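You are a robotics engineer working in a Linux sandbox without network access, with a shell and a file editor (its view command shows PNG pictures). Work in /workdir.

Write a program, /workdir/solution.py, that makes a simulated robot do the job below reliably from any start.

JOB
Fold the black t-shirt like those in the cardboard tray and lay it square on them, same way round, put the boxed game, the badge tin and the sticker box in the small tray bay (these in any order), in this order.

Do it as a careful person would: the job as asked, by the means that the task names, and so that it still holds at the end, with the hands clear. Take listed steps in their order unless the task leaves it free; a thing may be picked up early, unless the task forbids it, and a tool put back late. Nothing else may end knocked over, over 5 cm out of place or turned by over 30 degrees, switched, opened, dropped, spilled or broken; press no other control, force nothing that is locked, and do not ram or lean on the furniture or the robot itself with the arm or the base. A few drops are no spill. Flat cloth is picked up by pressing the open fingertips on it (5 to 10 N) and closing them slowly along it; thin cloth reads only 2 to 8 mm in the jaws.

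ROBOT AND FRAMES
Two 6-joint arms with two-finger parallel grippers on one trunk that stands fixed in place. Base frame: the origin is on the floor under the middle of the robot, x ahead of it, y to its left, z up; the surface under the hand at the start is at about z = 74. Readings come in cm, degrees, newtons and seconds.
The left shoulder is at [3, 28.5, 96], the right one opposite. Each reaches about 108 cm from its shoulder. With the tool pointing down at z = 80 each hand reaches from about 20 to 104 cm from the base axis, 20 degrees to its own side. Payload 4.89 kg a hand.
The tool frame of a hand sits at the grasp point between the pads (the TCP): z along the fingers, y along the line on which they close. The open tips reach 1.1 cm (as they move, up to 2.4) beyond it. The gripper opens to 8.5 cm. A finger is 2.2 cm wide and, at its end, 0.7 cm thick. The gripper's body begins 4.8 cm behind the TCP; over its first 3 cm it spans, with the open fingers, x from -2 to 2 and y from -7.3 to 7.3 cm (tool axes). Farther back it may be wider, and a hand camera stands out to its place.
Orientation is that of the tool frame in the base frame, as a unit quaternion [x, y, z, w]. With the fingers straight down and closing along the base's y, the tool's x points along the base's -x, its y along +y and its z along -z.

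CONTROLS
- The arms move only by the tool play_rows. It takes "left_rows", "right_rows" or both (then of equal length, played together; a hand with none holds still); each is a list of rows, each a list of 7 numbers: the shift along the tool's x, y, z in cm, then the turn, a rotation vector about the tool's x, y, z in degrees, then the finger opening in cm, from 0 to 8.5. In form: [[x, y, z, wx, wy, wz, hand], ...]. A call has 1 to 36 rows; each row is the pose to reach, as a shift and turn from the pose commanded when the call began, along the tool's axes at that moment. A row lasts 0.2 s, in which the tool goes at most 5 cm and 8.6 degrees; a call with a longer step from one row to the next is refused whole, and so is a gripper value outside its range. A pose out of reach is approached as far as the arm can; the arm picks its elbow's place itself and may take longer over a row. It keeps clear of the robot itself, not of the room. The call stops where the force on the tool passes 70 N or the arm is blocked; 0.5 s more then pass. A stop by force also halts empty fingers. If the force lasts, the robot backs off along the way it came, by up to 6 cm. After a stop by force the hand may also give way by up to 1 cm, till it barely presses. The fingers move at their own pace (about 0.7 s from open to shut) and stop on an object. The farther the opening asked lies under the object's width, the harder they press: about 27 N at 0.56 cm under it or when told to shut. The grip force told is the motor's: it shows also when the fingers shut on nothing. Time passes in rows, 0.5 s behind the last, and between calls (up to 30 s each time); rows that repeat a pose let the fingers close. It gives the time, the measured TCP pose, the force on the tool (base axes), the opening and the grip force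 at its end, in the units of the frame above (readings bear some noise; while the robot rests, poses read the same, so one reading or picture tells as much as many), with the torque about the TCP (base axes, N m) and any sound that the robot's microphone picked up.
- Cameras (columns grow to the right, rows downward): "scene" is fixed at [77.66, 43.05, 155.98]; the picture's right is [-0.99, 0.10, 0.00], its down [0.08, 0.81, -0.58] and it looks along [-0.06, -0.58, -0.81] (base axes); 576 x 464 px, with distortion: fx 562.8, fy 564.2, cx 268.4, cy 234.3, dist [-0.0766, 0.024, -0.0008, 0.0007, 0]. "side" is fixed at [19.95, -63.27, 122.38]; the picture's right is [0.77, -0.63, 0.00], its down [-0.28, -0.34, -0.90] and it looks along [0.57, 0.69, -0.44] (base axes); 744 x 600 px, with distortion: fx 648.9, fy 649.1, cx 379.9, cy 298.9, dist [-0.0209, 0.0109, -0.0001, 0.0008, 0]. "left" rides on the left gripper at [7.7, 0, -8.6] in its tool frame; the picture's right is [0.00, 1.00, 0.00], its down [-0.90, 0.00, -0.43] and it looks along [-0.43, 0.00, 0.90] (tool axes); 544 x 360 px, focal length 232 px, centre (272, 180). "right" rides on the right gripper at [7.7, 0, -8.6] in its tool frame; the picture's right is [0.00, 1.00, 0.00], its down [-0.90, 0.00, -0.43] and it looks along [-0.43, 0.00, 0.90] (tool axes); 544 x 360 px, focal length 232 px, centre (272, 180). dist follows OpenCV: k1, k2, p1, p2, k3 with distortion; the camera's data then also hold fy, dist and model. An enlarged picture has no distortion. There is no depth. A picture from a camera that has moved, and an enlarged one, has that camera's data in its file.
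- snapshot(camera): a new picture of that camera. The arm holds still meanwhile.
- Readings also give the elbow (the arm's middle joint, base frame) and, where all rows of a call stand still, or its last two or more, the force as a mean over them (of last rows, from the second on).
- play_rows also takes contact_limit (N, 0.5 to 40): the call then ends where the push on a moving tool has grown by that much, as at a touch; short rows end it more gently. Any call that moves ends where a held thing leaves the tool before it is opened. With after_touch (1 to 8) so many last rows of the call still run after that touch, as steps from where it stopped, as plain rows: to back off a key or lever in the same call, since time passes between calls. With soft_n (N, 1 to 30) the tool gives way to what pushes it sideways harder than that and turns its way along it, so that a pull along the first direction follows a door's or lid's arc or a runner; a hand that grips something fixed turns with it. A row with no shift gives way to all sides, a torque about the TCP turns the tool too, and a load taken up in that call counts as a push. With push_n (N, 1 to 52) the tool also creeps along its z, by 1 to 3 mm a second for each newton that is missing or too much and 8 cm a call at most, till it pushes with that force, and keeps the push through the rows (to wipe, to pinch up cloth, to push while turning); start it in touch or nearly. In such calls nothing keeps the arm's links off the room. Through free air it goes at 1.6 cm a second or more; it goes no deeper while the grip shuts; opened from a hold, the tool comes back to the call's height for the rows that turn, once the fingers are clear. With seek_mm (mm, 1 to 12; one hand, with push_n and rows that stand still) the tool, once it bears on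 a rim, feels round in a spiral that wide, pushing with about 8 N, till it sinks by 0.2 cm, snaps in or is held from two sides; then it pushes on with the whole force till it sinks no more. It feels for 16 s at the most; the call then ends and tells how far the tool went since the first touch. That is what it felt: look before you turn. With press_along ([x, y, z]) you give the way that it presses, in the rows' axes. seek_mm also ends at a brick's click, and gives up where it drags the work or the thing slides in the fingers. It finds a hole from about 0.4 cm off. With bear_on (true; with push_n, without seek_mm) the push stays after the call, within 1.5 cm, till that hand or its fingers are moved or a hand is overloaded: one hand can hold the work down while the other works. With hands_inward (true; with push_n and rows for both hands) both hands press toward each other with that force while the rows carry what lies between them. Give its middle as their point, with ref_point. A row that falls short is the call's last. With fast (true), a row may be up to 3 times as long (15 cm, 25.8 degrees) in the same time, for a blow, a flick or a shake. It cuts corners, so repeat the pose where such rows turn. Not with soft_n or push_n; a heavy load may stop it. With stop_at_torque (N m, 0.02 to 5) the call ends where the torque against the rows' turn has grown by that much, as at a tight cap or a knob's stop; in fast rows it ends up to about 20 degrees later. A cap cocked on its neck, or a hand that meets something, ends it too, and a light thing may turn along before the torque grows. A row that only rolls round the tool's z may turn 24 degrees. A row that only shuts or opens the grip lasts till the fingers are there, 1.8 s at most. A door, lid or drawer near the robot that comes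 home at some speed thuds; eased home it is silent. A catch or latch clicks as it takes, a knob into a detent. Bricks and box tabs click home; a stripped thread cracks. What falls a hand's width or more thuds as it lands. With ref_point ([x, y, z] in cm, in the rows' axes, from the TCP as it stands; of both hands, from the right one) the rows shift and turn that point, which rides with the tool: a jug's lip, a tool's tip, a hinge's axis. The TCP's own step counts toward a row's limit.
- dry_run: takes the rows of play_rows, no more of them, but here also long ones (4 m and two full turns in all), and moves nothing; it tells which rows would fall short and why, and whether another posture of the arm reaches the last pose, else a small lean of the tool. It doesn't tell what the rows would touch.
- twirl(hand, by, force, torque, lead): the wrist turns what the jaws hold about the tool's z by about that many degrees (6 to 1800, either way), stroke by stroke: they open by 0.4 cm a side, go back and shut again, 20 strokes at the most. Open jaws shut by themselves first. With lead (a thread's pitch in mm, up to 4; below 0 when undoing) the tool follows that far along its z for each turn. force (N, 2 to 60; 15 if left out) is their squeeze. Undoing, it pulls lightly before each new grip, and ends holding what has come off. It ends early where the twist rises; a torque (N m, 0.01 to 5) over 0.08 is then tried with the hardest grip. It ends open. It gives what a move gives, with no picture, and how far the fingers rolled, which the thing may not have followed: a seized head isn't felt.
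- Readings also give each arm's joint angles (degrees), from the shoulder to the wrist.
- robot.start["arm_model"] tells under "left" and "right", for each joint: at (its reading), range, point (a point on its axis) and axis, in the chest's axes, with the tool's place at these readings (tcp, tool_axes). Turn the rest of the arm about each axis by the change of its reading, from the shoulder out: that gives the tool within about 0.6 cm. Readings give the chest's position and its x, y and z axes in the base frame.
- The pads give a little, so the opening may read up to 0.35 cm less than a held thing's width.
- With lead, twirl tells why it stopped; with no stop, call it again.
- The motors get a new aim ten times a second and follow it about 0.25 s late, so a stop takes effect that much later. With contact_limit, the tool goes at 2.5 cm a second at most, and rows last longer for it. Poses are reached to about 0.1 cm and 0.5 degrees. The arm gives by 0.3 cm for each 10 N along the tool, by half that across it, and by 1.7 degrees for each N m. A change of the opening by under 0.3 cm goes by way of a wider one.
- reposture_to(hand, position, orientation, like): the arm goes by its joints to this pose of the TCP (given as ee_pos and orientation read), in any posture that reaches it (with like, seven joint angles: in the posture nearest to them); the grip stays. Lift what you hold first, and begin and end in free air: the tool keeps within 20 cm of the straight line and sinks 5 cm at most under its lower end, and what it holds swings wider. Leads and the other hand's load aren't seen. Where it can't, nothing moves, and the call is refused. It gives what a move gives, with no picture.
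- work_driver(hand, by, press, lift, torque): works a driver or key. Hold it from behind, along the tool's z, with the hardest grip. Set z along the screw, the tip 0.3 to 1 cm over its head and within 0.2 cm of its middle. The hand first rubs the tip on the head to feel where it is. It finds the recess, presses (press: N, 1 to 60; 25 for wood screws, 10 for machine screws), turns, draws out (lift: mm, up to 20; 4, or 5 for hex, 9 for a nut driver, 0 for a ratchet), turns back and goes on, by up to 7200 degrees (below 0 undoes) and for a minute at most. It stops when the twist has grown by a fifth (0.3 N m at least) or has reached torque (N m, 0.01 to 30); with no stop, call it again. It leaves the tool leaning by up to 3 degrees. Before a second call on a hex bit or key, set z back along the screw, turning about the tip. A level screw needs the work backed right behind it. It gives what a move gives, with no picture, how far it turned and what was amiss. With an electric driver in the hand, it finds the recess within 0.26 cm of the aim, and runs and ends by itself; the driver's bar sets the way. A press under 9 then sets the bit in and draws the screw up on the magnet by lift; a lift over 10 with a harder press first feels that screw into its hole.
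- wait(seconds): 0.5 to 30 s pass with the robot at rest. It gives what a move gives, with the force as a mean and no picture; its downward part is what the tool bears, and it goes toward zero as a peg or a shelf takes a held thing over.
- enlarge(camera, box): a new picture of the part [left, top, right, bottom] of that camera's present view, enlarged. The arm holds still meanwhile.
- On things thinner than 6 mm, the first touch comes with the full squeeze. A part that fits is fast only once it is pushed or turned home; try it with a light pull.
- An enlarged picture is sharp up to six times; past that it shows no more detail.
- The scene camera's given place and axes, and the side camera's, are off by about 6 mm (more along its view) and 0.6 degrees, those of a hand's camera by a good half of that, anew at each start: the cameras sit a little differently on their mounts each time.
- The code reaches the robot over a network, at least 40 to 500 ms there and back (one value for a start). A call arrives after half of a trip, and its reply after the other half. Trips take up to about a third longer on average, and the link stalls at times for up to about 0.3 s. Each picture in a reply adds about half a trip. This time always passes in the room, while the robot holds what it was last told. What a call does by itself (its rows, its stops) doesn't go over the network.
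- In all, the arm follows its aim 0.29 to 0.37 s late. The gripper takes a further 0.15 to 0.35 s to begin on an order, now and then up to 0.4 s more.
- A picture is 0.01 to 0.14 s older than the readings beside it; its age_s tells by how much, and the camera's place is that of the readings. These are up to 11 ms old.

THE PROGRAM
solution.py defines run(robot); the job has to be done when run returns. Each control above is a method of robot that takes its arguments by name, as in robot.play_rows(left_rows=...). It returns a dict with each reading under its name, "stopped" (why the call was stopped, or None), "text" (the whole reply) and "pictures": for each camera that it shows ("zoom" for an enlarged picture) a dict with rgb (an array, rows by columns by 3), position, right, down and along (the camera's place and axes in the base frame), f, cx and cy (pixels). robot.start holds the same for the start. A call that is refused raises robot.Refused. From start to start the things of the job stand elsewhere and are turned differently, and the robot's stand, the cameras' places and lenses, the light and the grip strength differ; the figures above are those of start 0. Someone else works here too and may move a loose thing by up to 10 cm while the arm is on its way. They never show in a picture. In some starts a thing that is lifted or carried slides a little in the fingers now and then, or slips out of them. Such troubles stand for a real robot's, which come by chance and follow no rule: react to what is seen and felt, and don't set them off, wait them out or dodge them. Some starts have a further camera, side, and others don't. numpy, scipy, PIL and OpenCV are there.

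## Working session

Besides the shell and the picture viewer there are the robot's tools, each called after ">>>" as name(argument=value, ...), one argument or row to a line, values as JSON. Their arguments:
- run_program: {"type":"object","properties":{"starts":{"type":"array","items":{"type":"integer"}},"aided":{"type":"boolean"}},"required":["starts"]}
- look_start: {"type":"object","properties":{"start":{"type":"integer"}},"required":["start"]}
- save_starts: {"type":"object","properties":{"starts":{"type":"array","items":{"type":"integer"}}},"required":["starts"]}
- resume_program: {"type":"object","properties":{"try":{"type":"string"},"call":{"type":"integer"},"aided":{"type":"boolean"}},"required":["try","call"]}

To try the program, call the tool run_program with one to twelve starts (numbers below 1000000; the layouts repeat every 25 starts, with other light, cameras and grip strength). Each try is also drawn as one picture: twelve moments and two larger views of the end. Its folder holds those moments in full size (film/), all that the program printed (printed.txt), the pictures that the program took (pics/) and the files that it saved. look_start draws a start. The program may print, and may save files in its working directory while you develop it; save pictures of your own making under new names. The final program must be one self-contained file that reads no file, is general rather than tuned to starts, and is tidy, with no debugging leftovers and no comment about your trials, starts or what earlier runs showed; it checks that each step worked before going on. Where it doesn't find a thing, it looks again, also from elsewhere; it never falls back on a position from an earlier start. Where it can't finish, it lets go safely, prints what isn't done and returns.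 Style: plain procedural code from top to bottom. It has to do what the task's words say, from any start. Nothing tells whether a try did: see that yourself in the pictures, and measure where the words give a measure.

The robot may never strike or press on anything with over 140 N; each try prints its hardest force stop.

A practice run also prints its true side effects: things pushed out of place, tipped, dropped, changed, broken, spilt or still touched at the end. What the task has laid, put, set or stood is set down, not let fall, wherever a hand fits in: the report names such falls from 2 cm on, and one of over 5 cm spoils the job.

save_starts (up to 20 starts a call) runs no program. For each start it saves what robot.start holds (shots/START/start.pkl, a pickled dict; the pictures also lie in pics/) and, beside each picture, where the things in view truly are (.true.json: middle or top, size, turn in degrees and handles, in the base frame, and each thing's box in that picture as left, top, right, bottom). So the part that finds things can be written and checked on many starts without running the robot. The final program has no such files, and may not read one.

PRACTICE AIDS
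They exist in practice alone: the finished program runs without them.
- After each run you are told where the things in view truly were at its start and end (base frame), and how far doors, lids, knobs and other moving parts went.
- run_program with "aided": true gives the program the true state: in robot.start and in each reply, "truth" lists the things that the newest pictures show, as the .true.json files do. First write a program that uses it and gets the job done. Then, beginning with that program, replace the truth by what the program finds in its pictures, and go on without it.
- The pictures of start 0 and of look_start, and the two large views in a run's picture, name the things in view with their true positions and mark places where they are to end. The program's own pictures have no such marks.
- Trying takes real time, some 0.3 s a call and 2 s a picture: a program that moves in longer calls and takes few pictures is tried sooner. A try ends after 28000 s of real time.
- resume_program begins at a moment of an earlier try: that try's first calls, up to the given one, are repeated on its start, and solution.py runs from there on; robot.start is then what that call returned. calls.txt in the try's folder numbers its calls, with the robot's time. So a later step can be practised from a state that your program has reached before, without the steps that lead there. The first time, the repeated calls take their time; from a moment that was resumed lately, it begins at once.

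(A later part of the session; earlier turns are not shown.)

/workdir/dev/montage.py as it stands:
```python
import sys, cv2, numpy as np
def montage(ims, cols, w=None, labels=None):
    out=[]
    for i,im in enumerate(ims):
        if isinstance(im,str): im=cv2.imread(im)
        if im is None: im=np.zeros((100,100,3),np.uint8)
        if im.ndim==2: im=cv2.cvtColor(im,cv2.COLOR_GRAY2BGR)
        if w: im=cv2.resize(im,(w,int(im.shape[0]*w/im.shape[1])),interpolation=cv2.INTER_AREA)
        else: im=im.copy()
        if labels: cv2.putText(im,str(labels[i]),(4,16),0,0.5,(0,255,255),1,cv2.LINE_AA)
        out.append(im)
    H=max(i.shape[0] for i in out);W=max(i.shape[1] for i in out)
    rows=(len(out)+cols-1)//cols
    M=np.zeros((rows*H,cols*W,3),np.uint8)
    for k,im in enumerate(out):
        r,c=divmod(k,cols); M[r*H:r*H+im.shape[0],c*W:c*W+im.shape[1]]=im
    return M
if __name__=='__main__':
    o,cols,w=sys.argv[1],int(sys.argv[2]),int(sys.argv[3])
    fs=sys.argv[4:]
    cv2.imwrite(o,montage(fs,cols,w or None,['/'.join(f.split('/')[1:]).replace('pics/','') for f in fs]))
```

View /workdir/view/a.png

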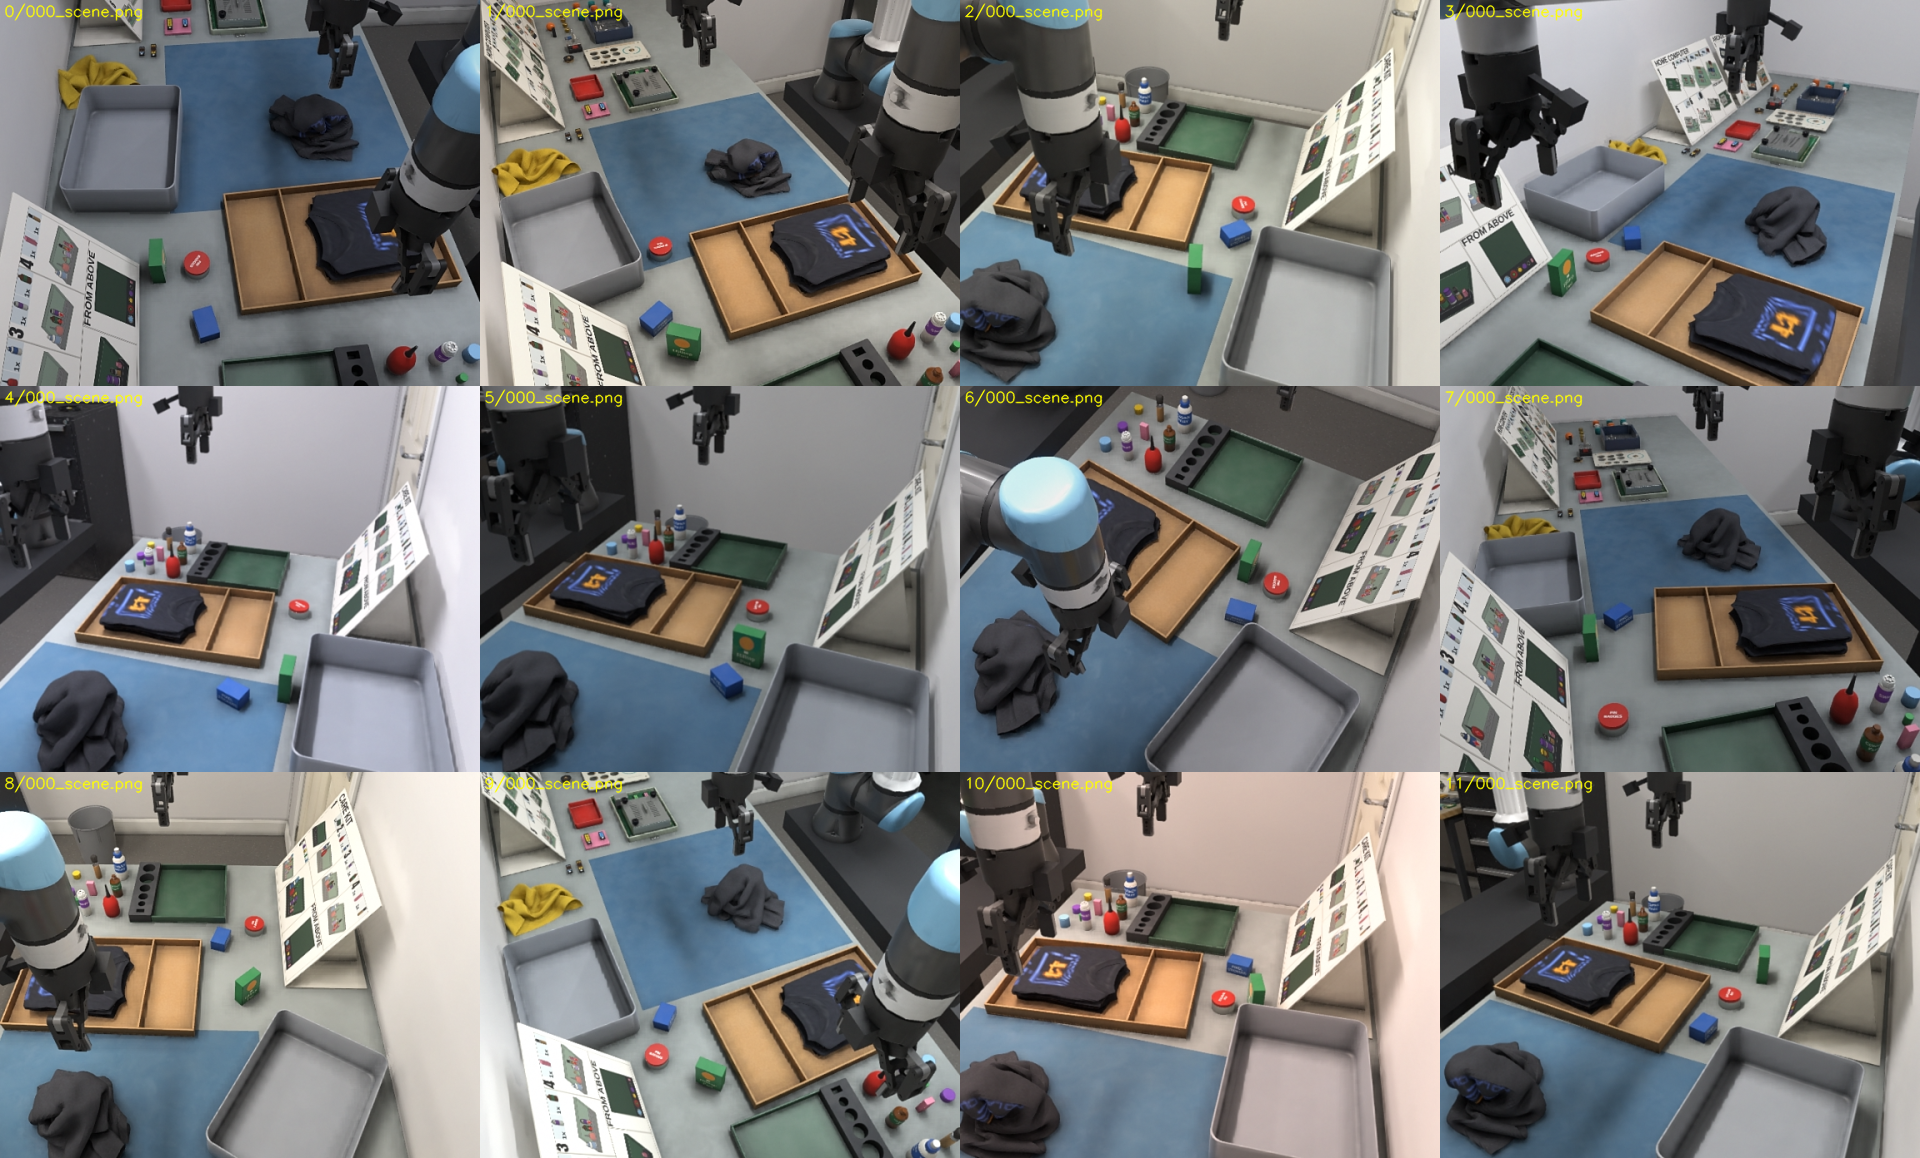

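View /workdir/view/b.png

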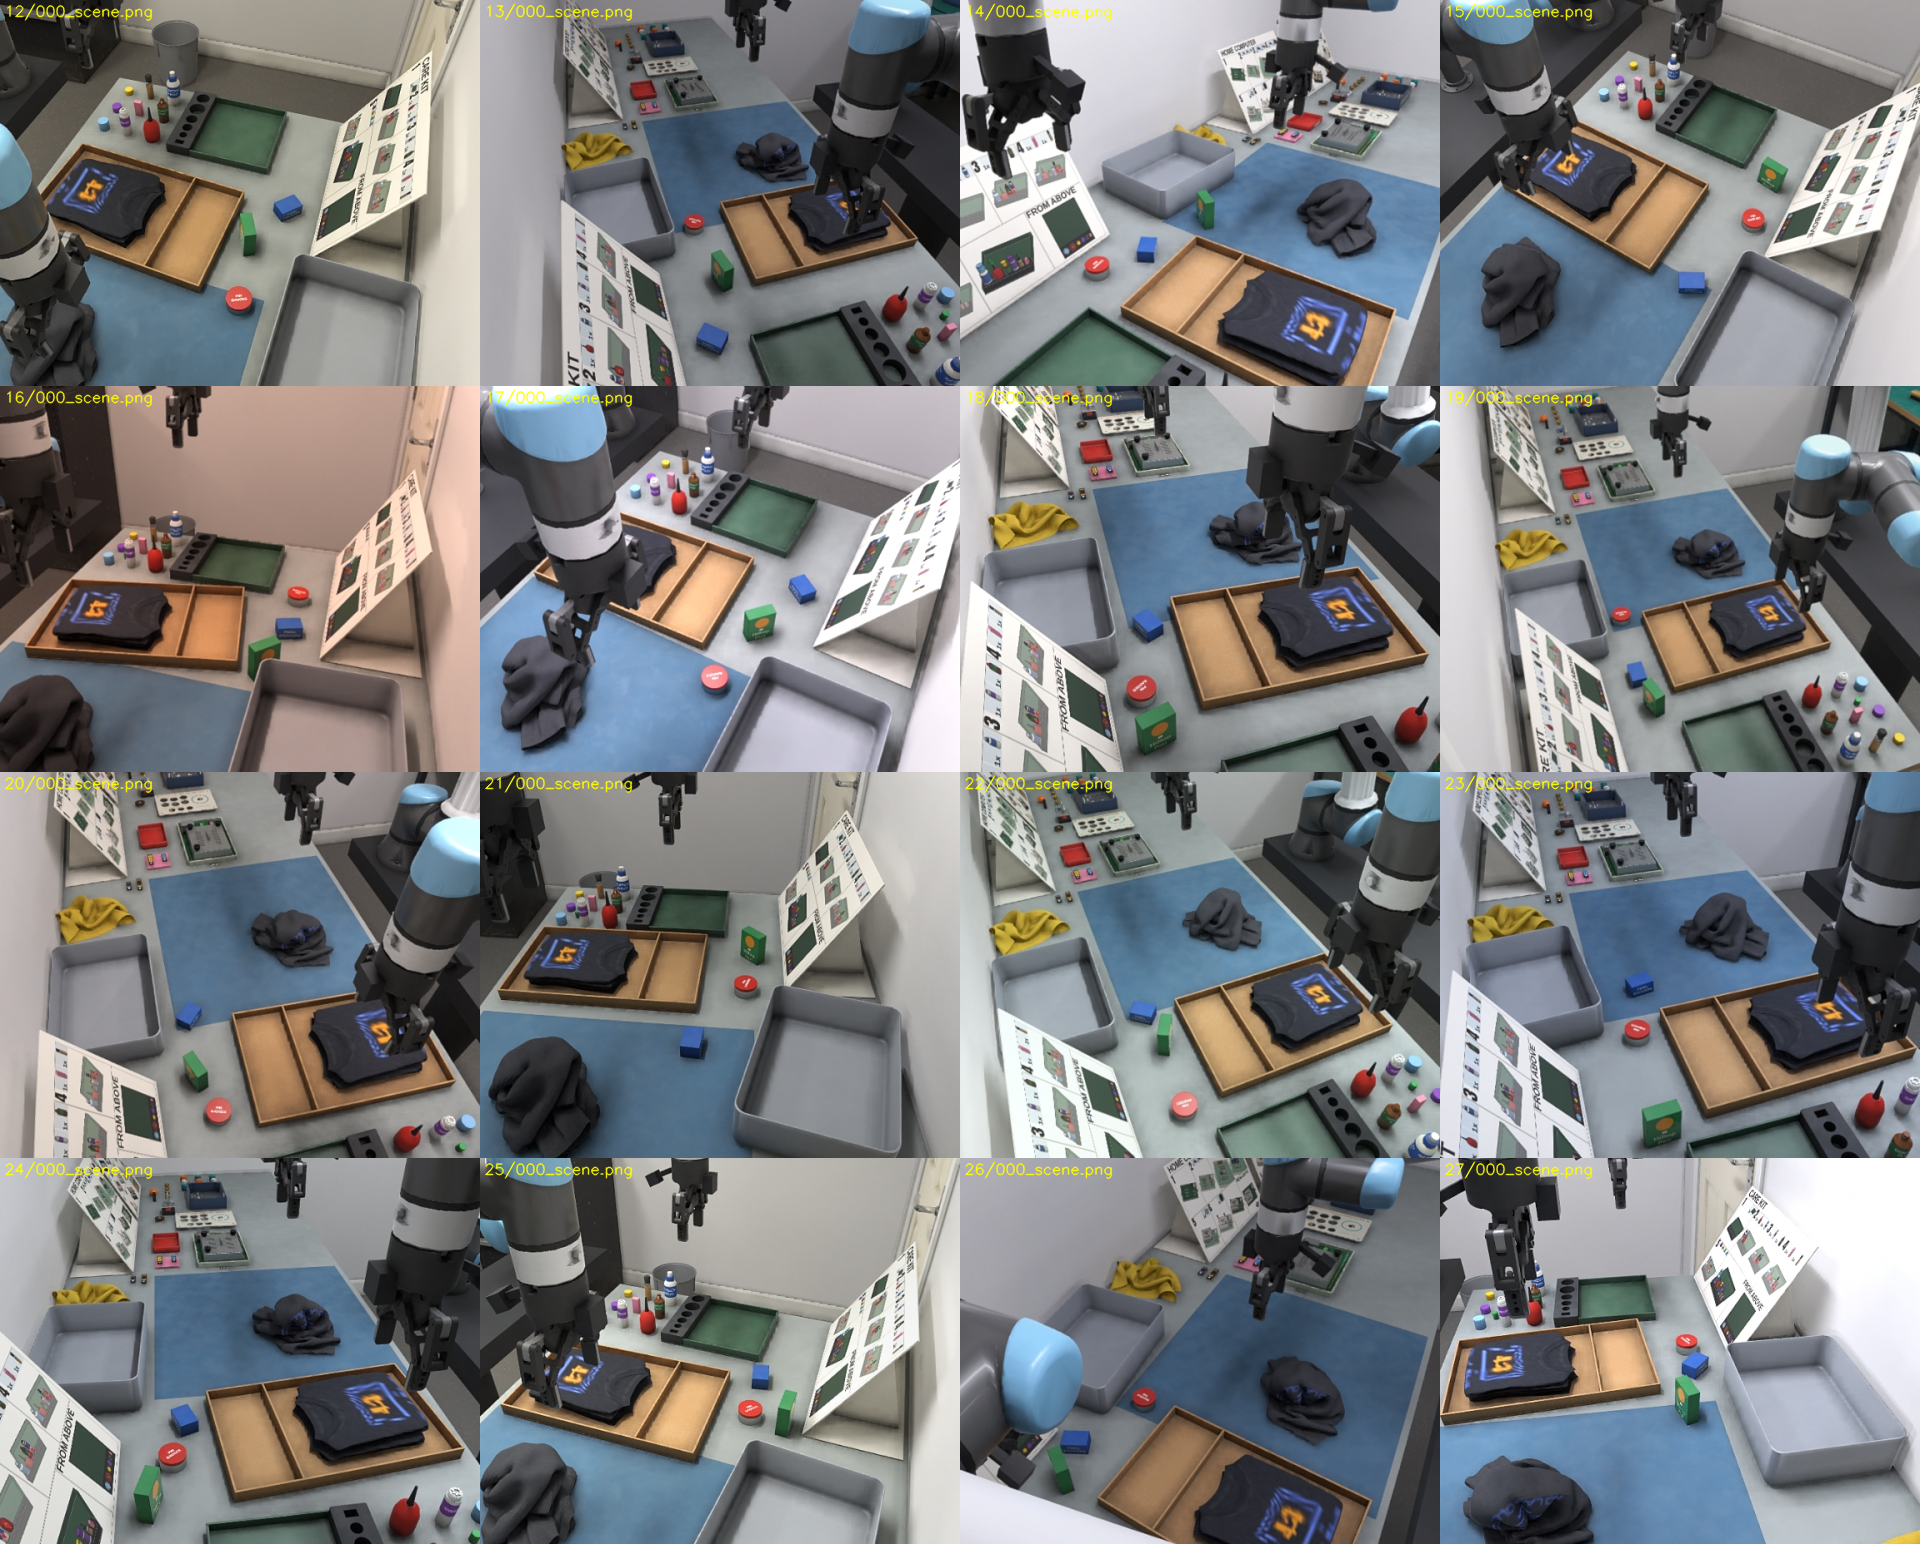

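```bash
cd /workdir; python3 - <<'E'
import json,pickle,glob, numpy as np
names=set()
for s in range(26):
    T={}
    for f in glob.glob(f'shots/{s}/pics/*.true.json'):
        for t in json.load(open(f))['things']:
            T[t['name']]=t; names.add(t['name'])
    t=T['black t-shirt']; c=np.array(t['centre'])
    d=pickle.load(open(f'shots/{s}/start.pkl','rb'))
    print(s,c,np.round(np.array(t['own_corners'])[:,:2]-c[:2],1).tolist(),np.round(t['neck']-c,1), T.get('care caddy',{}).get('centre'), d['left_ee_pos'],d['right_ee_pos'])
print(names)
E
python3 -c "import mujoco; print(mujoco.__version__)"
```

```text
0 [ 48.8 -30.6  77.2] [[-7.9, -0.5], [-0.7, 0.5], [4.9, -9.8], [-5.5, 7.7]] [ 8.4 -2.1 -2.7] [62.6, 32.0, 75.5] [53.19, 17.66, 103.79] [52.42, -19.9, 102.93]
1 [ 43.8 -25.6  77.2] [[-7.9, -0.5], [-0.7, 0.5], [4.9, -9.8], [-5.5, 7.7]] [ 8.4 -2.1 -2.7] [57.6, 37.0, 75.5] [54.06, 26.3, 111.58] [57.16, -26.91, 109.75]
2 [ 43.2 -32.4  77.2] [[7.9, 0.5], [0.7, -0.5], [-4.9, 9.8], [5.5, -7.7]] [-8.4  2.1 -2.7] [57.6, 32.0, 75.5] [65.13, 27.69, 105.94] [62.13, -31.25, 102.9]
3 [ 43.2 -27.4  77.2] [[7.9, 0.5], [0.7, -0.5], [-4.9, 9.8], [5.5, -7.7]] [-8.4  2.1 -2.7] [57.6, 37.0, 75.5] [61.82, 31.89, 110.28] [53.18, -17.7, 110.96]
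4 [ 53.8 -15.6  77.2] [[-7.9, -0.5], [-0.7, 0.5], [4.9, -9.8], [-5.5, 7.7]] [ 8.4 -2.1 -2.7] [67.6, 47.0, 75.5] [60.76, 34.13, 110.67] [54.22, -14.13, 110.13]
5 [ 43.8 -25.6  77.2] [[-7.9, -0.5], [-0.7, 0.5], [4.9, -9.8], [-5.5, 7.7]] [ 8.4 -2.1 -2.7] [57.6, 37.0, 75.5] [56.69, 25.23, 105.39] [55.77, -26.12, 109.15]
6 [ 43.8 -25.6  77.2] [[-7.9, -0.5], [-0.7, 0.5], [4.9, -9.8], [-5.5, 7.7]] [ 8.4 -2.1 -2.7] [57.6, 37.0, 75.5] [68.16, 33.79, 104.45] [63.3, -21.53, 101.36]
7 [ 48.2 -37.4  77.2] [[7.9, 0.5], [0.7, -0.5], [-4.9, 9.8], [5.5, -7.7]] [-8.4  2.1 -2.7] [62.6, 27.0, 75.5] [53.07, 18.05, 109.71] [53.45, -36.77, 106.79]
8 [ 43.8 -25.6  77.2] [[-7.9, -0.5], [-0.7, 0.5], [4.9, -9.8], [-5.5, 7.7]] [ 8.4 -2.1 -2.7] [57.6, 37.0, 75.5] [57.41, 30.64, 104.64] [52.04, -20.8, 104.29]
9 [ 43.2 -27.4  77.2] [[7.9, 0.5], [0.7, -0.5], [-4.9, 9.8], [5.5, -7.7]] [-8.4  2.1 -2.7] [57.6, 37.0, 75.5] [57.0, 33.81, 110.53] [53.37, -17.08, 107.06]
10 [ 43.2 -37.4  77.2] [[7.9, 0.5], [0.7, -0.5], [-4.9, 9.8], [5.5, -7.7]] [-8.4  2.1 -2.7] [57.6, 27.0, 75.5] [53.7, 16.12, 105.51] [51.45, -31.5, 104.88]
11 [ 43.2 -32.4  77.2] [[7.9, 0.5], [0.7, -0.5], [-4.9, 9.8], [5.5, -7.7]] [-8.4  2.1 -2.7] [57.6, 32.0, 75.5] [51.16, 22.87, 104.47] [53.06, -18.1, 105.96]
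12 [ 53.8 -15.6  77.2] [[-7.9, -0.5], [-0.7, 0.5], [4.9, -9.8], [-5.5, 7.7]] [ 8.4 -2.1 -2.7] [67.6, 47.0, 75.5] [51.14, 23.0, 110.87] [65.94, -19.94, 101.54]
13 [ 48.8 -20.6  77.2] [[-7.9, -0.5], [-0.7, 0.5], [4.9, -9.8], [-5.5, 7.7]] [ 8.4 -2.1 -2.7] [62.6, 42.0, 75.5] [62.52, 28.64, 104.19] [59.34, -20.38, 110.53]
14 [ 43.2 -27.4  77.2] [[7.9, 0.5], [0.7, -0.5], [-4.9, 9.8], [5.5, -7.7]] [-8.4  2.1 -2.7] [57.6, 37.0, 75.5] [66.28, 33.77, 110.55] [53.62, -16.34, 102.53]
15 [ 43.8 -35.6  77.2] [[-7.9, -0.5], [-0.7, 0.5], [4.9, -9.8], [-5.5, 7.7]] [ 8.4 -2.1 -2.7] [57.6, 27.0, 75.5] [52.33, 20.13, 100.93] [50.63, -24.04, 106.89]
16 [ 48.8 -25.6  77.2] [[-7.9, -0.5], [-0.7, 0.5], [4.9, -9.8], [-5.5, 7.7]] [ 8.4 -2.1 -2.7] [62.6, 37.0, 75.5] [55.13, 28.28, 109.36] [52.4, -19.94, 105.08]
17 [ 43.8 -30.5  77.2] [[-7.9, -0.5], [-0.7, 0.4], [5.0, -9.9], [-5.5, 7.6]] [ 8.4 -2.2 -2.7] [57.6, 32.0, 75.5] [60.72, 20.03, 104.87] [65.12, -30.72, 107.23]
18 [ 43.8 -25.5  77.2] [[-7.9, -0.5], [-0.7, 0.4], [5.0, -9.9], [-5.5, 7.6]] [ 8.4 -2.2 -2.7] [57.6, 37.0, 75.5] [62.86, 22.39, 109.79] [66.05, -29.92, 104.6]
19 [ 48.8 -35.6  77.2] [[-7.9, -0.5], [-0.7, 0.5], [4.9, -9.8], [-5.5, 7.7]] [ 8.4 -2.1 -2.7] [62.6, 27.0, 75.5] [54.05, 14.85, 108.13] [60.71, -35.72, 108.49]
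20 [ 48.8 -20.6  77.2] [[-7.9, -0.5], [-0.7, 0.5], [4.9, -9.8], [-5.5, 7.7]] [ 8.4 -2.1 -2.7] [62.6, 42.0, 75.5] [55.67, 24.19, 106.2] [52.53, -19.49, 110.19]
21 [ 53.8 -15.5  77.2] [[-7.9, -0.5], [-0.7, 0.4], [5.0, -9.9], [-5.5, 7.6]] [ 8.4 -2.2 -2.7] [67.6, 47.0, 75.5] [68.58, 33.8, 102.22] [55.17, -9.75, 109.27]
22 [ 48.2 -22.4  77.2] [[7.9, 0.5], [0.7, -0.5], [-4.9, 9.8], [5.5, -7.7]] [-8.4  2.1 -2.7] [62.6, 42.0, 75.5] [55.71, 31.73, 107.28] [61.23, -22.17, 109.73]
23 [ 48.2 -37.4  77.2] [[7.9, 0.5], [0.7, -0.5], [-4.9, 9.8], [5.5, -7.7]] [-8.4  2.1 -2.7] [62.6, 27.0, 75.5] [58.57, 22.7, 103.63] [61.68, -33.7, 106.77]
24 [ 48.8 -30.6  77.2] [[-7.9, -0.5], [-0.7, 0.5], [4.9, -9.8], [-5.5, 7.7]] [ 8.4 -2.1 -2.7] [62.6, 32.0, 75.5] [51.65, 21.79, 105.93] [54.52, -24.61, 108.71]
25 [ 48.8 -30.6  77.2] [[-7.9, -0.5], [-0.7, 0.5], [4.9, -9.8], [-5.5, 7.7]] [ 8.4 -2.1 -2.7] [62.6, 32.0, 75.5] [57.27, 24.33, 103.64] [61.36, -28.32, 103.6]
{'black t-shirt', 'purple cap', 'stall tray', 'boxed game', 'sticker box', 'small tray bay', 'air blower', 'badge tin', 'care caddy', 'green nozzle cap', 'care kit leaflet', 'black thumb nut', 'grey washing tub', 'folded black t-shirt', 'key brush', 'screen spray bottle', 'contact fluid bottle', 'yellow cloth', 'swab tube', 'blue cap', 'burnt video chip', 'contact eraser'}
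3.10.0
```

```bash
cd /workdir; cat > dev/lib0.py <<'E'
import time, json, pickle
import numpy as np, cv2
from scipy.spatial.transform import Rotation as Rot, Slerp

S = {}
DOWN = Rot.from_quat([0, 1, 0, 0])

def note(r):
    if 'left_ee_pos' in r:
        S['r'] = r
    if 'truth' in r: S['truth'] = r['truth']
    return r

def begin(robot):
    S['robot'] = robot
    note(robot.start)
    S['grip'] = {h: (0.0 if robot.start[h + '_finger_force'] > 3 else min(8.5, robot.start[h + '_width'])) for h in ('left', 'right')}
    S['t0'] = time.time()

def pos(h): return np.array(S['r'][h + '_ee_pos'], float)
def rot(h): return Rot.from_quat(S['r'][h + '_orientation'])
def down(yaw=0, lean=0, toward=0):
    a = np.radians(toward)
    return Rot.from_rotvec(np.radians(lean) * np.array([np.sin(a), -np.cos(a), 0])) * Rot.from_euler('z', yaw, degrees=True) * DOWN

def move(step=4.5, turn=8.0, hold=0, **kw):
    goals = {h: kw.pop(h) for h in ('left', 'right') if h in kw}
    n = 1
    G = {}
    for h, g in goals.items():
        p, R, w = (list(g) + [None, None])[:3]
        p = pos(h) if p is None else np.array(p, float)
        R = rot(h) if R is None else R
        w = S['grip'][h] if w is None else w
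        G[h] = (pos(h), rot(h), p, R, w)
        n = max(n, np.linalg.norm(p - pos(h)) / step, np.degrees((rot(h).inv() * R).magnitude()) / turn)
    n = int(np.ceil(n))
    paths = {}
    for h, (p0, R0, p, R, w) in G.items():
        rv = (R0.inv() * R).as_rotvec()
        paths[h] = [(p0 + (p - p0) * k / n, R0 * Rot.from_rotvec(rv * k / n), w) for k in range(1, n + 1)]
        paths[h] += [paths[h][-1]] * hold
    return play(paths, **kw)

def play(paths, **kw):
    n = len(next(iter(paths.values())))
    for a in range(0, n, 36):
        args = {}
        for h, P in paths.items():
            p0, Ri = pos(h), rot(h).inv()
            args[h + '_rows'] = [[float(v) for v in (*Ri.apply(p - p0), *np.degrees((Ri * R).as_rotvec()), w)] for p, R, w in P[a:a + 36]]
            S['grip'][h] = P[a:a + 36][-1][2]
        r = note(S['robot'].play_rows(**args, **kw))
        if r['stopped']: 
            break
    return r

def log(tag):
    r = S['r']
    print(f"[{tag}] t={r['t']} real={time.time()-S['t0']:.0f} stop={r['stopped']}", *[f"{h[0]}:{r[h+'_ee_pos']} F{r[h+'_ft_force']} w{r[h+'_width']} g{r[h+'_finger_force']}" for h in ('left', 'right')], flush=True)

def shirt_truth():
    T = S.get('truth')
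    if isinstance(T, dict): T = T.get('things', T)
    for t in T or []:
        if t['name'] == 'black t-shirt': return t

def snap(c): 
    return note(S['robot'].snapshot(camera=c))['pictures'][c]
E
cat > dev/e1.py <<'E'
def run(robot):
    import os
    print(os.getcwd(), os.listdir('.'))
    begin(robot)
    print(robot.start.keys(), type(robot.start.get('truth')))
    t = shirt_truth(); print(t)
    c = np.array(t['centre'])
    r = move(right=([c[0]+8, c[1]-8, 112], down(0, 25, 180)), left=([48, 0, 92], down(0, 25, 180)))
    print(r.keys(), r['text'], r['pictures'].keys()); log('look')
    snap('right'); log('snap'); snap('left'); log('snap')
    r = robot.enlarge(camera='side', box=[80, 330, 330, 500]); print(r['text'], {k:(v if k!='rgb' else v.shape) for k,v in r['pictures']['zoom'].items()}); log('enl')
    r = robot.enlarge(camera='right', box=[200, 70, 420, 250]); print(r['text'], {k:(v if k!='rgb' else v.shape) for k,v in r['pictures']['zoom'].items()}); log('enl')
    move(left=([50, 25, 110], down()), right=([c[0], c[1], 90], down())); log('over')
    r = robot.enlarge(camera='scene', box=[350, 210, 520, 350])
    move(right=([c[0], c[1], 80], down()), contact_limit=8); log('down')
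    move(right=(None, None, 0)); log('shut')
    move(right=([c[0], c[1], 135], down())); log('up')
    snap('side'); snap('scene'); print(shirt_truth())
    move(left=([c[0], c[1]+45, 108], down(-90, 65, -90))); log('leftlook')
    snap('left'); print(shirt_truth())
E
cat > dev/mk.sh <<'E'
#!/bin/bash
cd /workdir; cat "$@" > solution.py; python3 -m py_compile solution.py
E
chmod +x dev/mk.sh; dev/mk.sh dev/lib0.py dev/e1.py
```

```text
(no output)
```

>>> run_program(
  starts=[0],
  aided=true,
)

```text
start 0: the program ran to its end; ended at 22 s after 14 calls; force stops 0; side effects: club tee is still touched; picture: runs/004_start0/film.png
truly, at the start (base frame, cm): black t-shirt middle [48.8, -30.6, 77.2], its own corners (two of the hem, then the upper outer ends) [[40.9, -31.1, 74.1], [48.1, -30.1, 74.1], [53.7, -40.4, 74.1], [43.3, -22.9, 74.1]], the middle of its top edge [57.2, -32.7, 74.5], 20% lying open; boxed game middle [85.4, 2.3, 77.7], turned 88.0 degrees; small tray bay top [65.3, -0.1, 74.4], turned -88.0 degrees; badge tin middle [78.1, 2.7, 75.3], turned 51.0 degrees; sticker box middle [77.3, 14.5, 75.5], turned 102.0 degrees; air blower middle [45.0, 24.5, 79.1], turned -90.0 degrees; swab tube middle [38.0, 24.5, 77.8], turned -90.0 degrees; contact fluid bottle middle [45.0, 32.0, 77.5], turned -90.0 degrees; folded black t-shirt middle [44.0, -1.3, 77.5], turned -87.0 degrees; care caddy middle [62.6, 32.0, 75.5], turned -90.0 degrees; stall tray middle [50.3, -0.6, 75.4], turned -88.0 degrees; folded black t-shirt middle [45.1, -0.7, 75.4], turned -89.0 degrees; contact eraser middle [38.0, 32.0, 76.3], turned -90.0 degrees; screen spray bottle middle [45.0, 39.5, 79.0], turned -90.0 degrees; green nozzle cap middle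 [34.7, 28.3, 74.9], turned 90.0 degrees; blue cap middle [31.5, 24.5, 75.4], turned 90.0 degrees
truly, at the end (base frame, cm): black t-shirt middle [48.6, -30.4, 128.0], its own corners (two of the hem, then the upper outer ends) [[42.1, -34.7, 121.2], [46.7, -31.9, 125.4], [55.8, -35.9, 121.5], [44.2, -26.9, 111.9]], the middle of its top edge [57.5, -30.0, 125.1], 13% lying open; boxed game middle [85.4, 2.3, 77.7], turned 88.0 degrees; small tray bay top [65.3, -0.1, 74.4], turned -88.0 degrees; badge tin middle [78.1, 2.7, 75.3], turned 51.0 degrees; sticker box middle [77.3, 14.5, 75.5], turned 102.0 degrees; air blower middle [45.0, 24.5, 79.1], turned -90.0 degrees; swab tube middle [38.0, 24.5, 77.8], turned -90.0 degrees; folded black t-shirt middle [44.0, -1.3, 77.5], turned -87.0 degrees; contact fluid bottle middle [45.0, 32.0, 77.5], turned -90.0 degrees; folded black t-shirt middle [45.1, -0.7, 75.4], turned -89.0 degrees; stall tray middle [50.3, -0.6, 75.4], turned -88.0 degrees; contact eraser middle [38.0, 32.0, 76.3], turned -90.0 degrees; blue cap middle [31.5, 24.5, 75.4], turned 90.0 degrees; green nozzle cap middle [34.7, 28.3, 74.9], turned 90.0 degrees; care caddy middle [62.6, 32.0, 75.5], turned -90.0 degrees; screen spray bottle middle [45.0, 39.5, 79.0], turned -90.0 degrees
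one l:[48.01, -0.07, 92.16] F[0.0, -0.2, 0.3] w8.5 g0.0 r:[56.78, -38.58, 112.07] F[-0.4, -0.4, -0.8] w8.53 g0.1
[snap] t=2.7 real=4 stop=None l:[48.01, -0.07, 92.16] F[0.0, -0.2, 0.3] w8.5 g0.0 r:[56.78, -38.58, 112.07] F[-0.4, -0.4, -0.8] w8.53 g0.1
2.95 times; it has an f, cx and cy of its own {'position': array([ 19.95, -63.27, 122.38]), 'right': array([ 0.7734, -0.6339,  0.    ]), 'down': array([-0.2818, -0.3438, -0.8958]), 'along': array([ 0.5679,  0.6928, -0.4445]), 'f': 1915.2, 'cx': 891.2, 'cy': -43.2, 'age_s': 0.041, 'rgb': (603, 744, 3)}
[enl] t=2.7 real=5 stop=None l:[48.01, -0.07, 92.16] F[0.0, -0.2, 0.3] w8.5 g0.0 r:[56.78, -38.58, 112.07] F[-0.4, -0.4, -0.8] w8.53 g0.1
2.00 times; it has an f, cx and cy of its own {'position': array([ 53.47, -38.67, 123.18]), 'right': array([4.0e-04, 1.0e+00, 1.9e-03]), 'down': array([ 9.999e-01, -4.000e-04,  9.200e-03]), 'along': array([ 0.0092,  0.0019, -0.9999]), 'f': 463.1, 'cx': 196.0, 'cy': 220.0, 'age_s': 0.038, 'rgb': (360, 544, 3)}
[enl] t=2.7 real=6 stop=None l:[48.01, -0.07, 92.16] F[0.0, -0.2, 0.3] w8.5 g0.0 r:[56.78, -38.58, 112.07] F[-0.4, -0.4, -0.8] w8.53 g0.1
[over] t=6.6 real=9 stop=None l:[49.69, 25.02, 109.74] F[0.4, 0.1, 0.1] w8.5 g0.2 r:[48.86, -30.85, 90.11] F[-0.5, 0.2, 0.3] w8.53 g0.1
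[down] t=11.6 real=36 stop=None l:[49.69, 25.01, 109.74] F[-1.0, 0.5, 0.3] w8.5 g0.1 r:[48.8, -30.5, 79.9] F[0.1, -0.6, -0.3] w8.53 g0.3
[shut] t=14.8 real=73 stop=None l:[49.68, 25.02, 109.74] F[0.1, -0.5, 0.0] w8.5 g0.2 r:[48.82, -30.49, 79.91] F[1.1, 0.3, -0.1] w1.21 g25.9
[up] t=18.2 real=107 stop=None l:[49.69, 25.01, 109.74] F[0.4, -0.1, -0.4] w8.5 g0.0 r:[48.7, -30.34, 134.59] F[1.1, -0.7, -0.6] w1.18 g25.1
{'name': 'black t-shirt', 'centre': [48.6, -30.4, 128.0], 'corners': [[37.7, -28.6, 118.6], [42.1, -36.7, 124.1], [56.8, -36.9, 122.2], [58.4, -29.0, 126.6]], 'top_z': 137.6, 'own_corners': [[41.9, -34.5, 121.2], [46.7, -31.9, 125.4], [55.8, -35.9, 121.5], [44.1, -26.8, 111.9]], 'lies_open': 0.13, 'neck': [57.5, -30.0, 125.1]}
[leftlook] t=22.1 real=148 stop=None l:[49.12, 14.47, 108.18] F[0.6, -0.1, 0.0] w8.5 g0.1 r:[48.71, -30.35, 134.62] F[0.0, 0.2, -1.1] w1.18 g25.3
{'name': 'black t-shirt', 'centre': [48.6, -30.4, 128.0], 'corners': [[37.8, -28.6, 118.6], [42.3, -36.9, 124.1], [56.8, -36.9, 122.1], [58.4, -29.0, 126.5]], 'top_z': 137.6, 'own_corners': [[42.2, -34.7, 121.2], [46.8, -31.9, 125.4], [55.8, -35.9, 121.5], [44.2, -26.8, 111.8]], 'lies_open': 0.13, 'neck': [57.5, -30.0, 125.1]}
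```

```bash
cd /workdir; ls runs/004_start0 runs/004_start0/*/; cat runs/004_start0/calls.txt | cut -c1-200; head -c 3000 runs/004_start0/printed.txt
```

```text
runs/004_start0:
calls.txt
film
film.png
pics
printed.txt
solution.py

runs/004_start0/film/:
00_0s.png
01_0s.png
02_7s.png
03_7s.png
04_12s.png
05_12s.png
06_18s.png
07_18s.png
08_18s.png
09_18s.png
10_22s.png
11_22s.png

runs/004_start0/pics/:
000_left.json
000_left.png
000_right.json
000_right.png
000_scene.json
000_scene.png
000_side.json
000_side.png
002_right.json
002_right.png
003_left.json
003_left.png
004_zoom.json
004_zoom.png
005_zoom.json
005_zoom.png
008_zoom.json
008_zoom.png
014_side.json
014_side.png
015_scene.json
015_scene.png
017_left.json
017_left.png
1 2.7 s play_rows
2 2.8 s snapshot
3 3.0 s snapshot
4 3.2 s enlarge
5 3.4 s enlarge
6 6.6 s play_rows
7 6.7 s enlarge
8 11.6 s play_rows
9 14.8 s play_rows
10 18.2 s play_rows
11 18.3 s snapshot
12 18.5 s snapshot
13 22.1 s play_rows
14 22.3 s snapshot
/workdir/runs/004_start0 ['.link', 'solution.py', 'printed.txt', 'pics']
dict_keys(['stopped', 'text', 't', 'left_ee_pos', 'left_orientation', 'left_ft_force', 'left_wrist_torque', 'left_width', 'left_finger_force', 'left_joint angles', 'left_elbow', 'right_ee_pos', 'right_orientation', 'right_ft_force', 'right_wrist_torque', 'right_width', 'right_finger_force', 'right_joint angles', 'right_elbow', 'chest position', 'chest axes', 'truth', 'pictures', 'arm_model']) <class 'list'>
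{'name': 'black t-shirt', 'centre': [48.8, -30.6, 77.2], 'corners': [[38.7, -25.4, 74.3], [53.6, -42.3, 74.9], [58.5, -35.9, 76.5], [41.8, -20.6, 74.4]], 'top_z': 85.1, 'own_corners': [[40.9, -31.1, 74.1], [48.1, -30.1, 74.1], [53.7, -40.4, 74.1], [43.3, -22.9, 74.1]], 'lies_open': 0.2, 'neck': [57.2, -32.7, 74.5]}
dict_keys(['stopped', 'text', 't', 'left_ee_pos', 'left_orientation', 'left_ft_force', 'left_wrist_torque', 'left_width', 'left_finger_force', 'left_joint angles', 'left_elbow', 'right_ee_pos', 'right_orientation', 'right_ft_force', 'right_wrist_torque', 'right_width', 'right_finger_force', 'right_joint angles', 'right_elbow', "left joints allow a turn about the tool's z of", "right joints allow a turn about the tool's z of", 'chest position', 'chest axes', 'truth', 'pictures']) t: 2.7
left_ee_pos: [48.01, -0.07, 92.16]
left_orientation: [0.002, 0.976, 0.0, -0.217]
left_ft_force: [0.0, -0.2, 0.3]
left_wrist_torque: [0.0, 0.02, -0.03]
left_width: 8.5
left_finger_force: 0.0
left_joint angles: [27.3, 28.8, 0.0, 84.3, 90.4, 78.8, 24.9]
left_elbow: [23.84, 32.12, 133.46]
right_ee_pos: [56.78, -38.58, 112.07]
right_orientation: [0.0, 0.976, 0.001, -0.216]
right_ft_force: [-0.4, -0.4, -0.8]
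right_wrist_torque: [0.02, -0.02, -0.03]
right_width: 8.53
right_finger_force: 0.1
right_joint angles: [-9.5, 15.4, 0.0, 72.8, 63.7, 93.8, -8.6]
right_elbow: [17.01, -43.17, 137.17]
left joints allow a turn about the tool's z of: [200.0, -150.0]
right joints allow a turn about the tool's z of: [180.0, -160.0]
chest position: [-0.0, -0.0, 96.0]
chest axes: [[1.0, 0.0, 0.0], [0.0, 1.0, 0.0], [0.0, 0.0, 1.0]] dict_keys([])
[look] t=2.7 real=2 stop=None l:[48.01, -0.07, 92.16] F[0.0, -0.2, 0.3] w8.5 g0.0 r:[56.78, -38.58, 112.07] F[-0.4, -0.4, -0.8] w8.53 g0.1
[snap] t=2.7 real=3 stop=None l:[48.01, -0.07, 92.16] F[0.0, -0.2, 0.3] w8.5 g0.0 r:[56.78, -38.58, 112.07] F[-0.4, -0.4, -0.8] w8.53 g0.1
[snap] t=2.7 real=4 stop=None l:[48.01, -0.07, 92.16] F[0.0, -0.2, 0.3] w8.5 g0.0 r:[56.78, -38.58, 112.07] F[-0.4, -0.4, -0.8] w8.53 g0.1
2.95 times; it has an f, cx and cy of its own {'position': array([ 19.95, -63.27, 122.38]), 'right': array([ 0.7734, -0.6339,  0.    ]), 'down': array([-0.2818, -0.3438, -0.8958]), 'along': array([ 0.5679,  0.6928, -0.4445]), 'f': 1915.2, 'cx': 891.2, 'cy': -43.2, 'age_s': 0.041, 'rgb': (603, 744, 3)}
[enl] t=2.7 real=5 stop=None l:[48.01, -0.07, 92.16] F[0.0, -0.2, 0.3] w8.5 g0.0 r:[56.78, -38.58, 112.07] F[-0.4, -0.4, -0.8] w8.53 g0.1
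2.00 times; it has a
```

View /workdir/runs/004_start0/film.png

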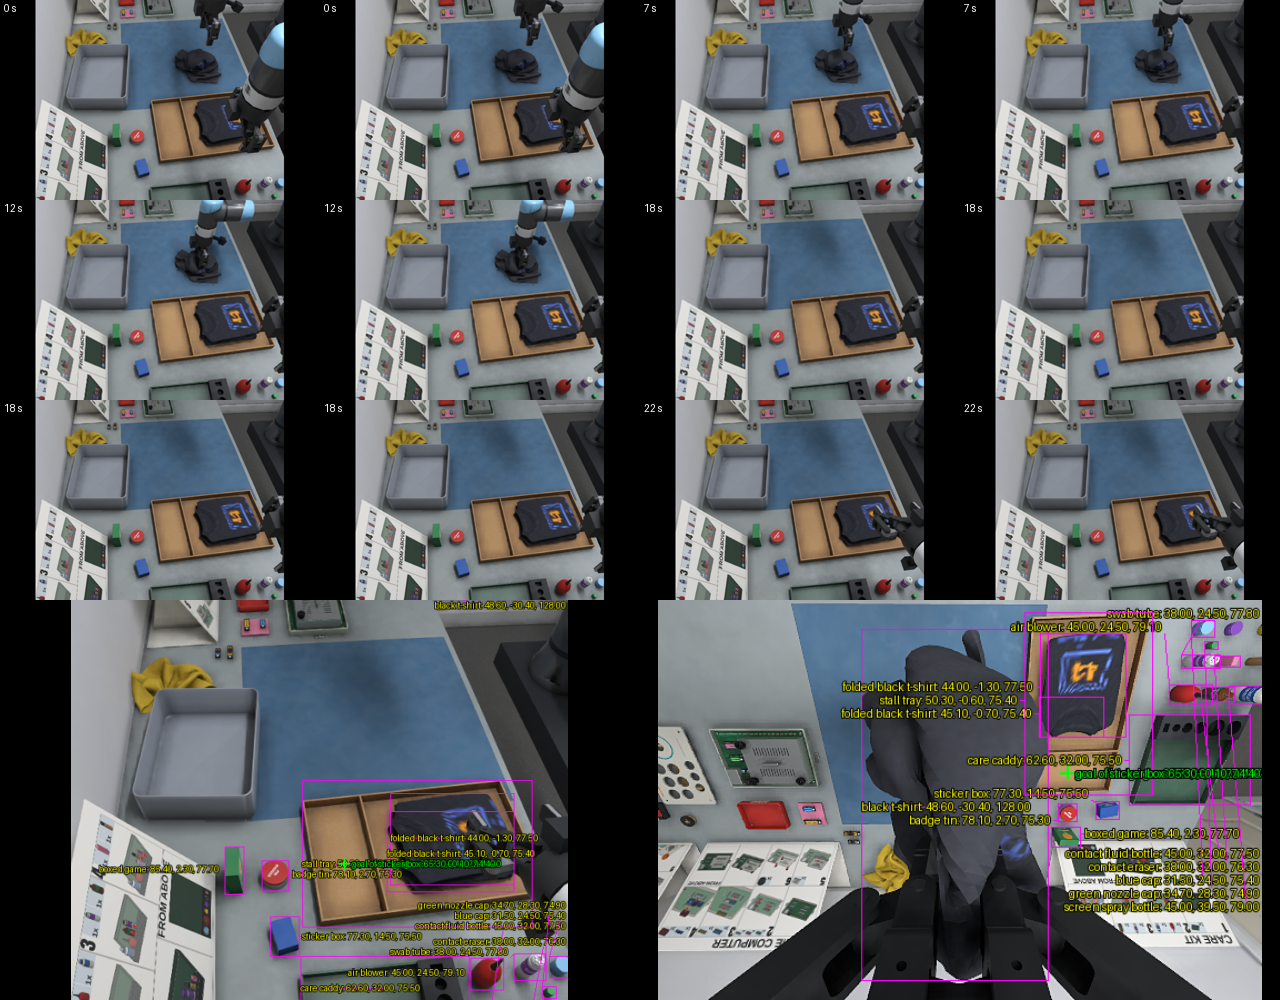

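```bash
cd /workdir; cat > dev/mg.py <<'E'
import sys, cv2, numpy as np
sys.path.insert(0,'/workdir/dev')
from montage import montage
o,cols,w,g=sys.argv[1],int(sys.argv[2]),int(sys.argv[3]),float(sys.argv[4])
fs=sys.argv[5:]
lut=(255*(np.arange(256)/255)**g).astype(np.uint8)
cv2.imwrite(o,montage([lut[cv2.imread(f)] for f in fs],cols,w or None,['/'.join(f.split('/')[1:]).replace('pics/','').replace('.png','') for f in fs]))
E
P=runs/004_start0/pics; python3 dev/mg.py view/a.png 3 0 0.7 $P/002_right.png $P/003_left.png $P/005_zoom.png $P/004_zoom.png $P/008_zoom.png $P/017_left.png
```

```text
(no output)
```

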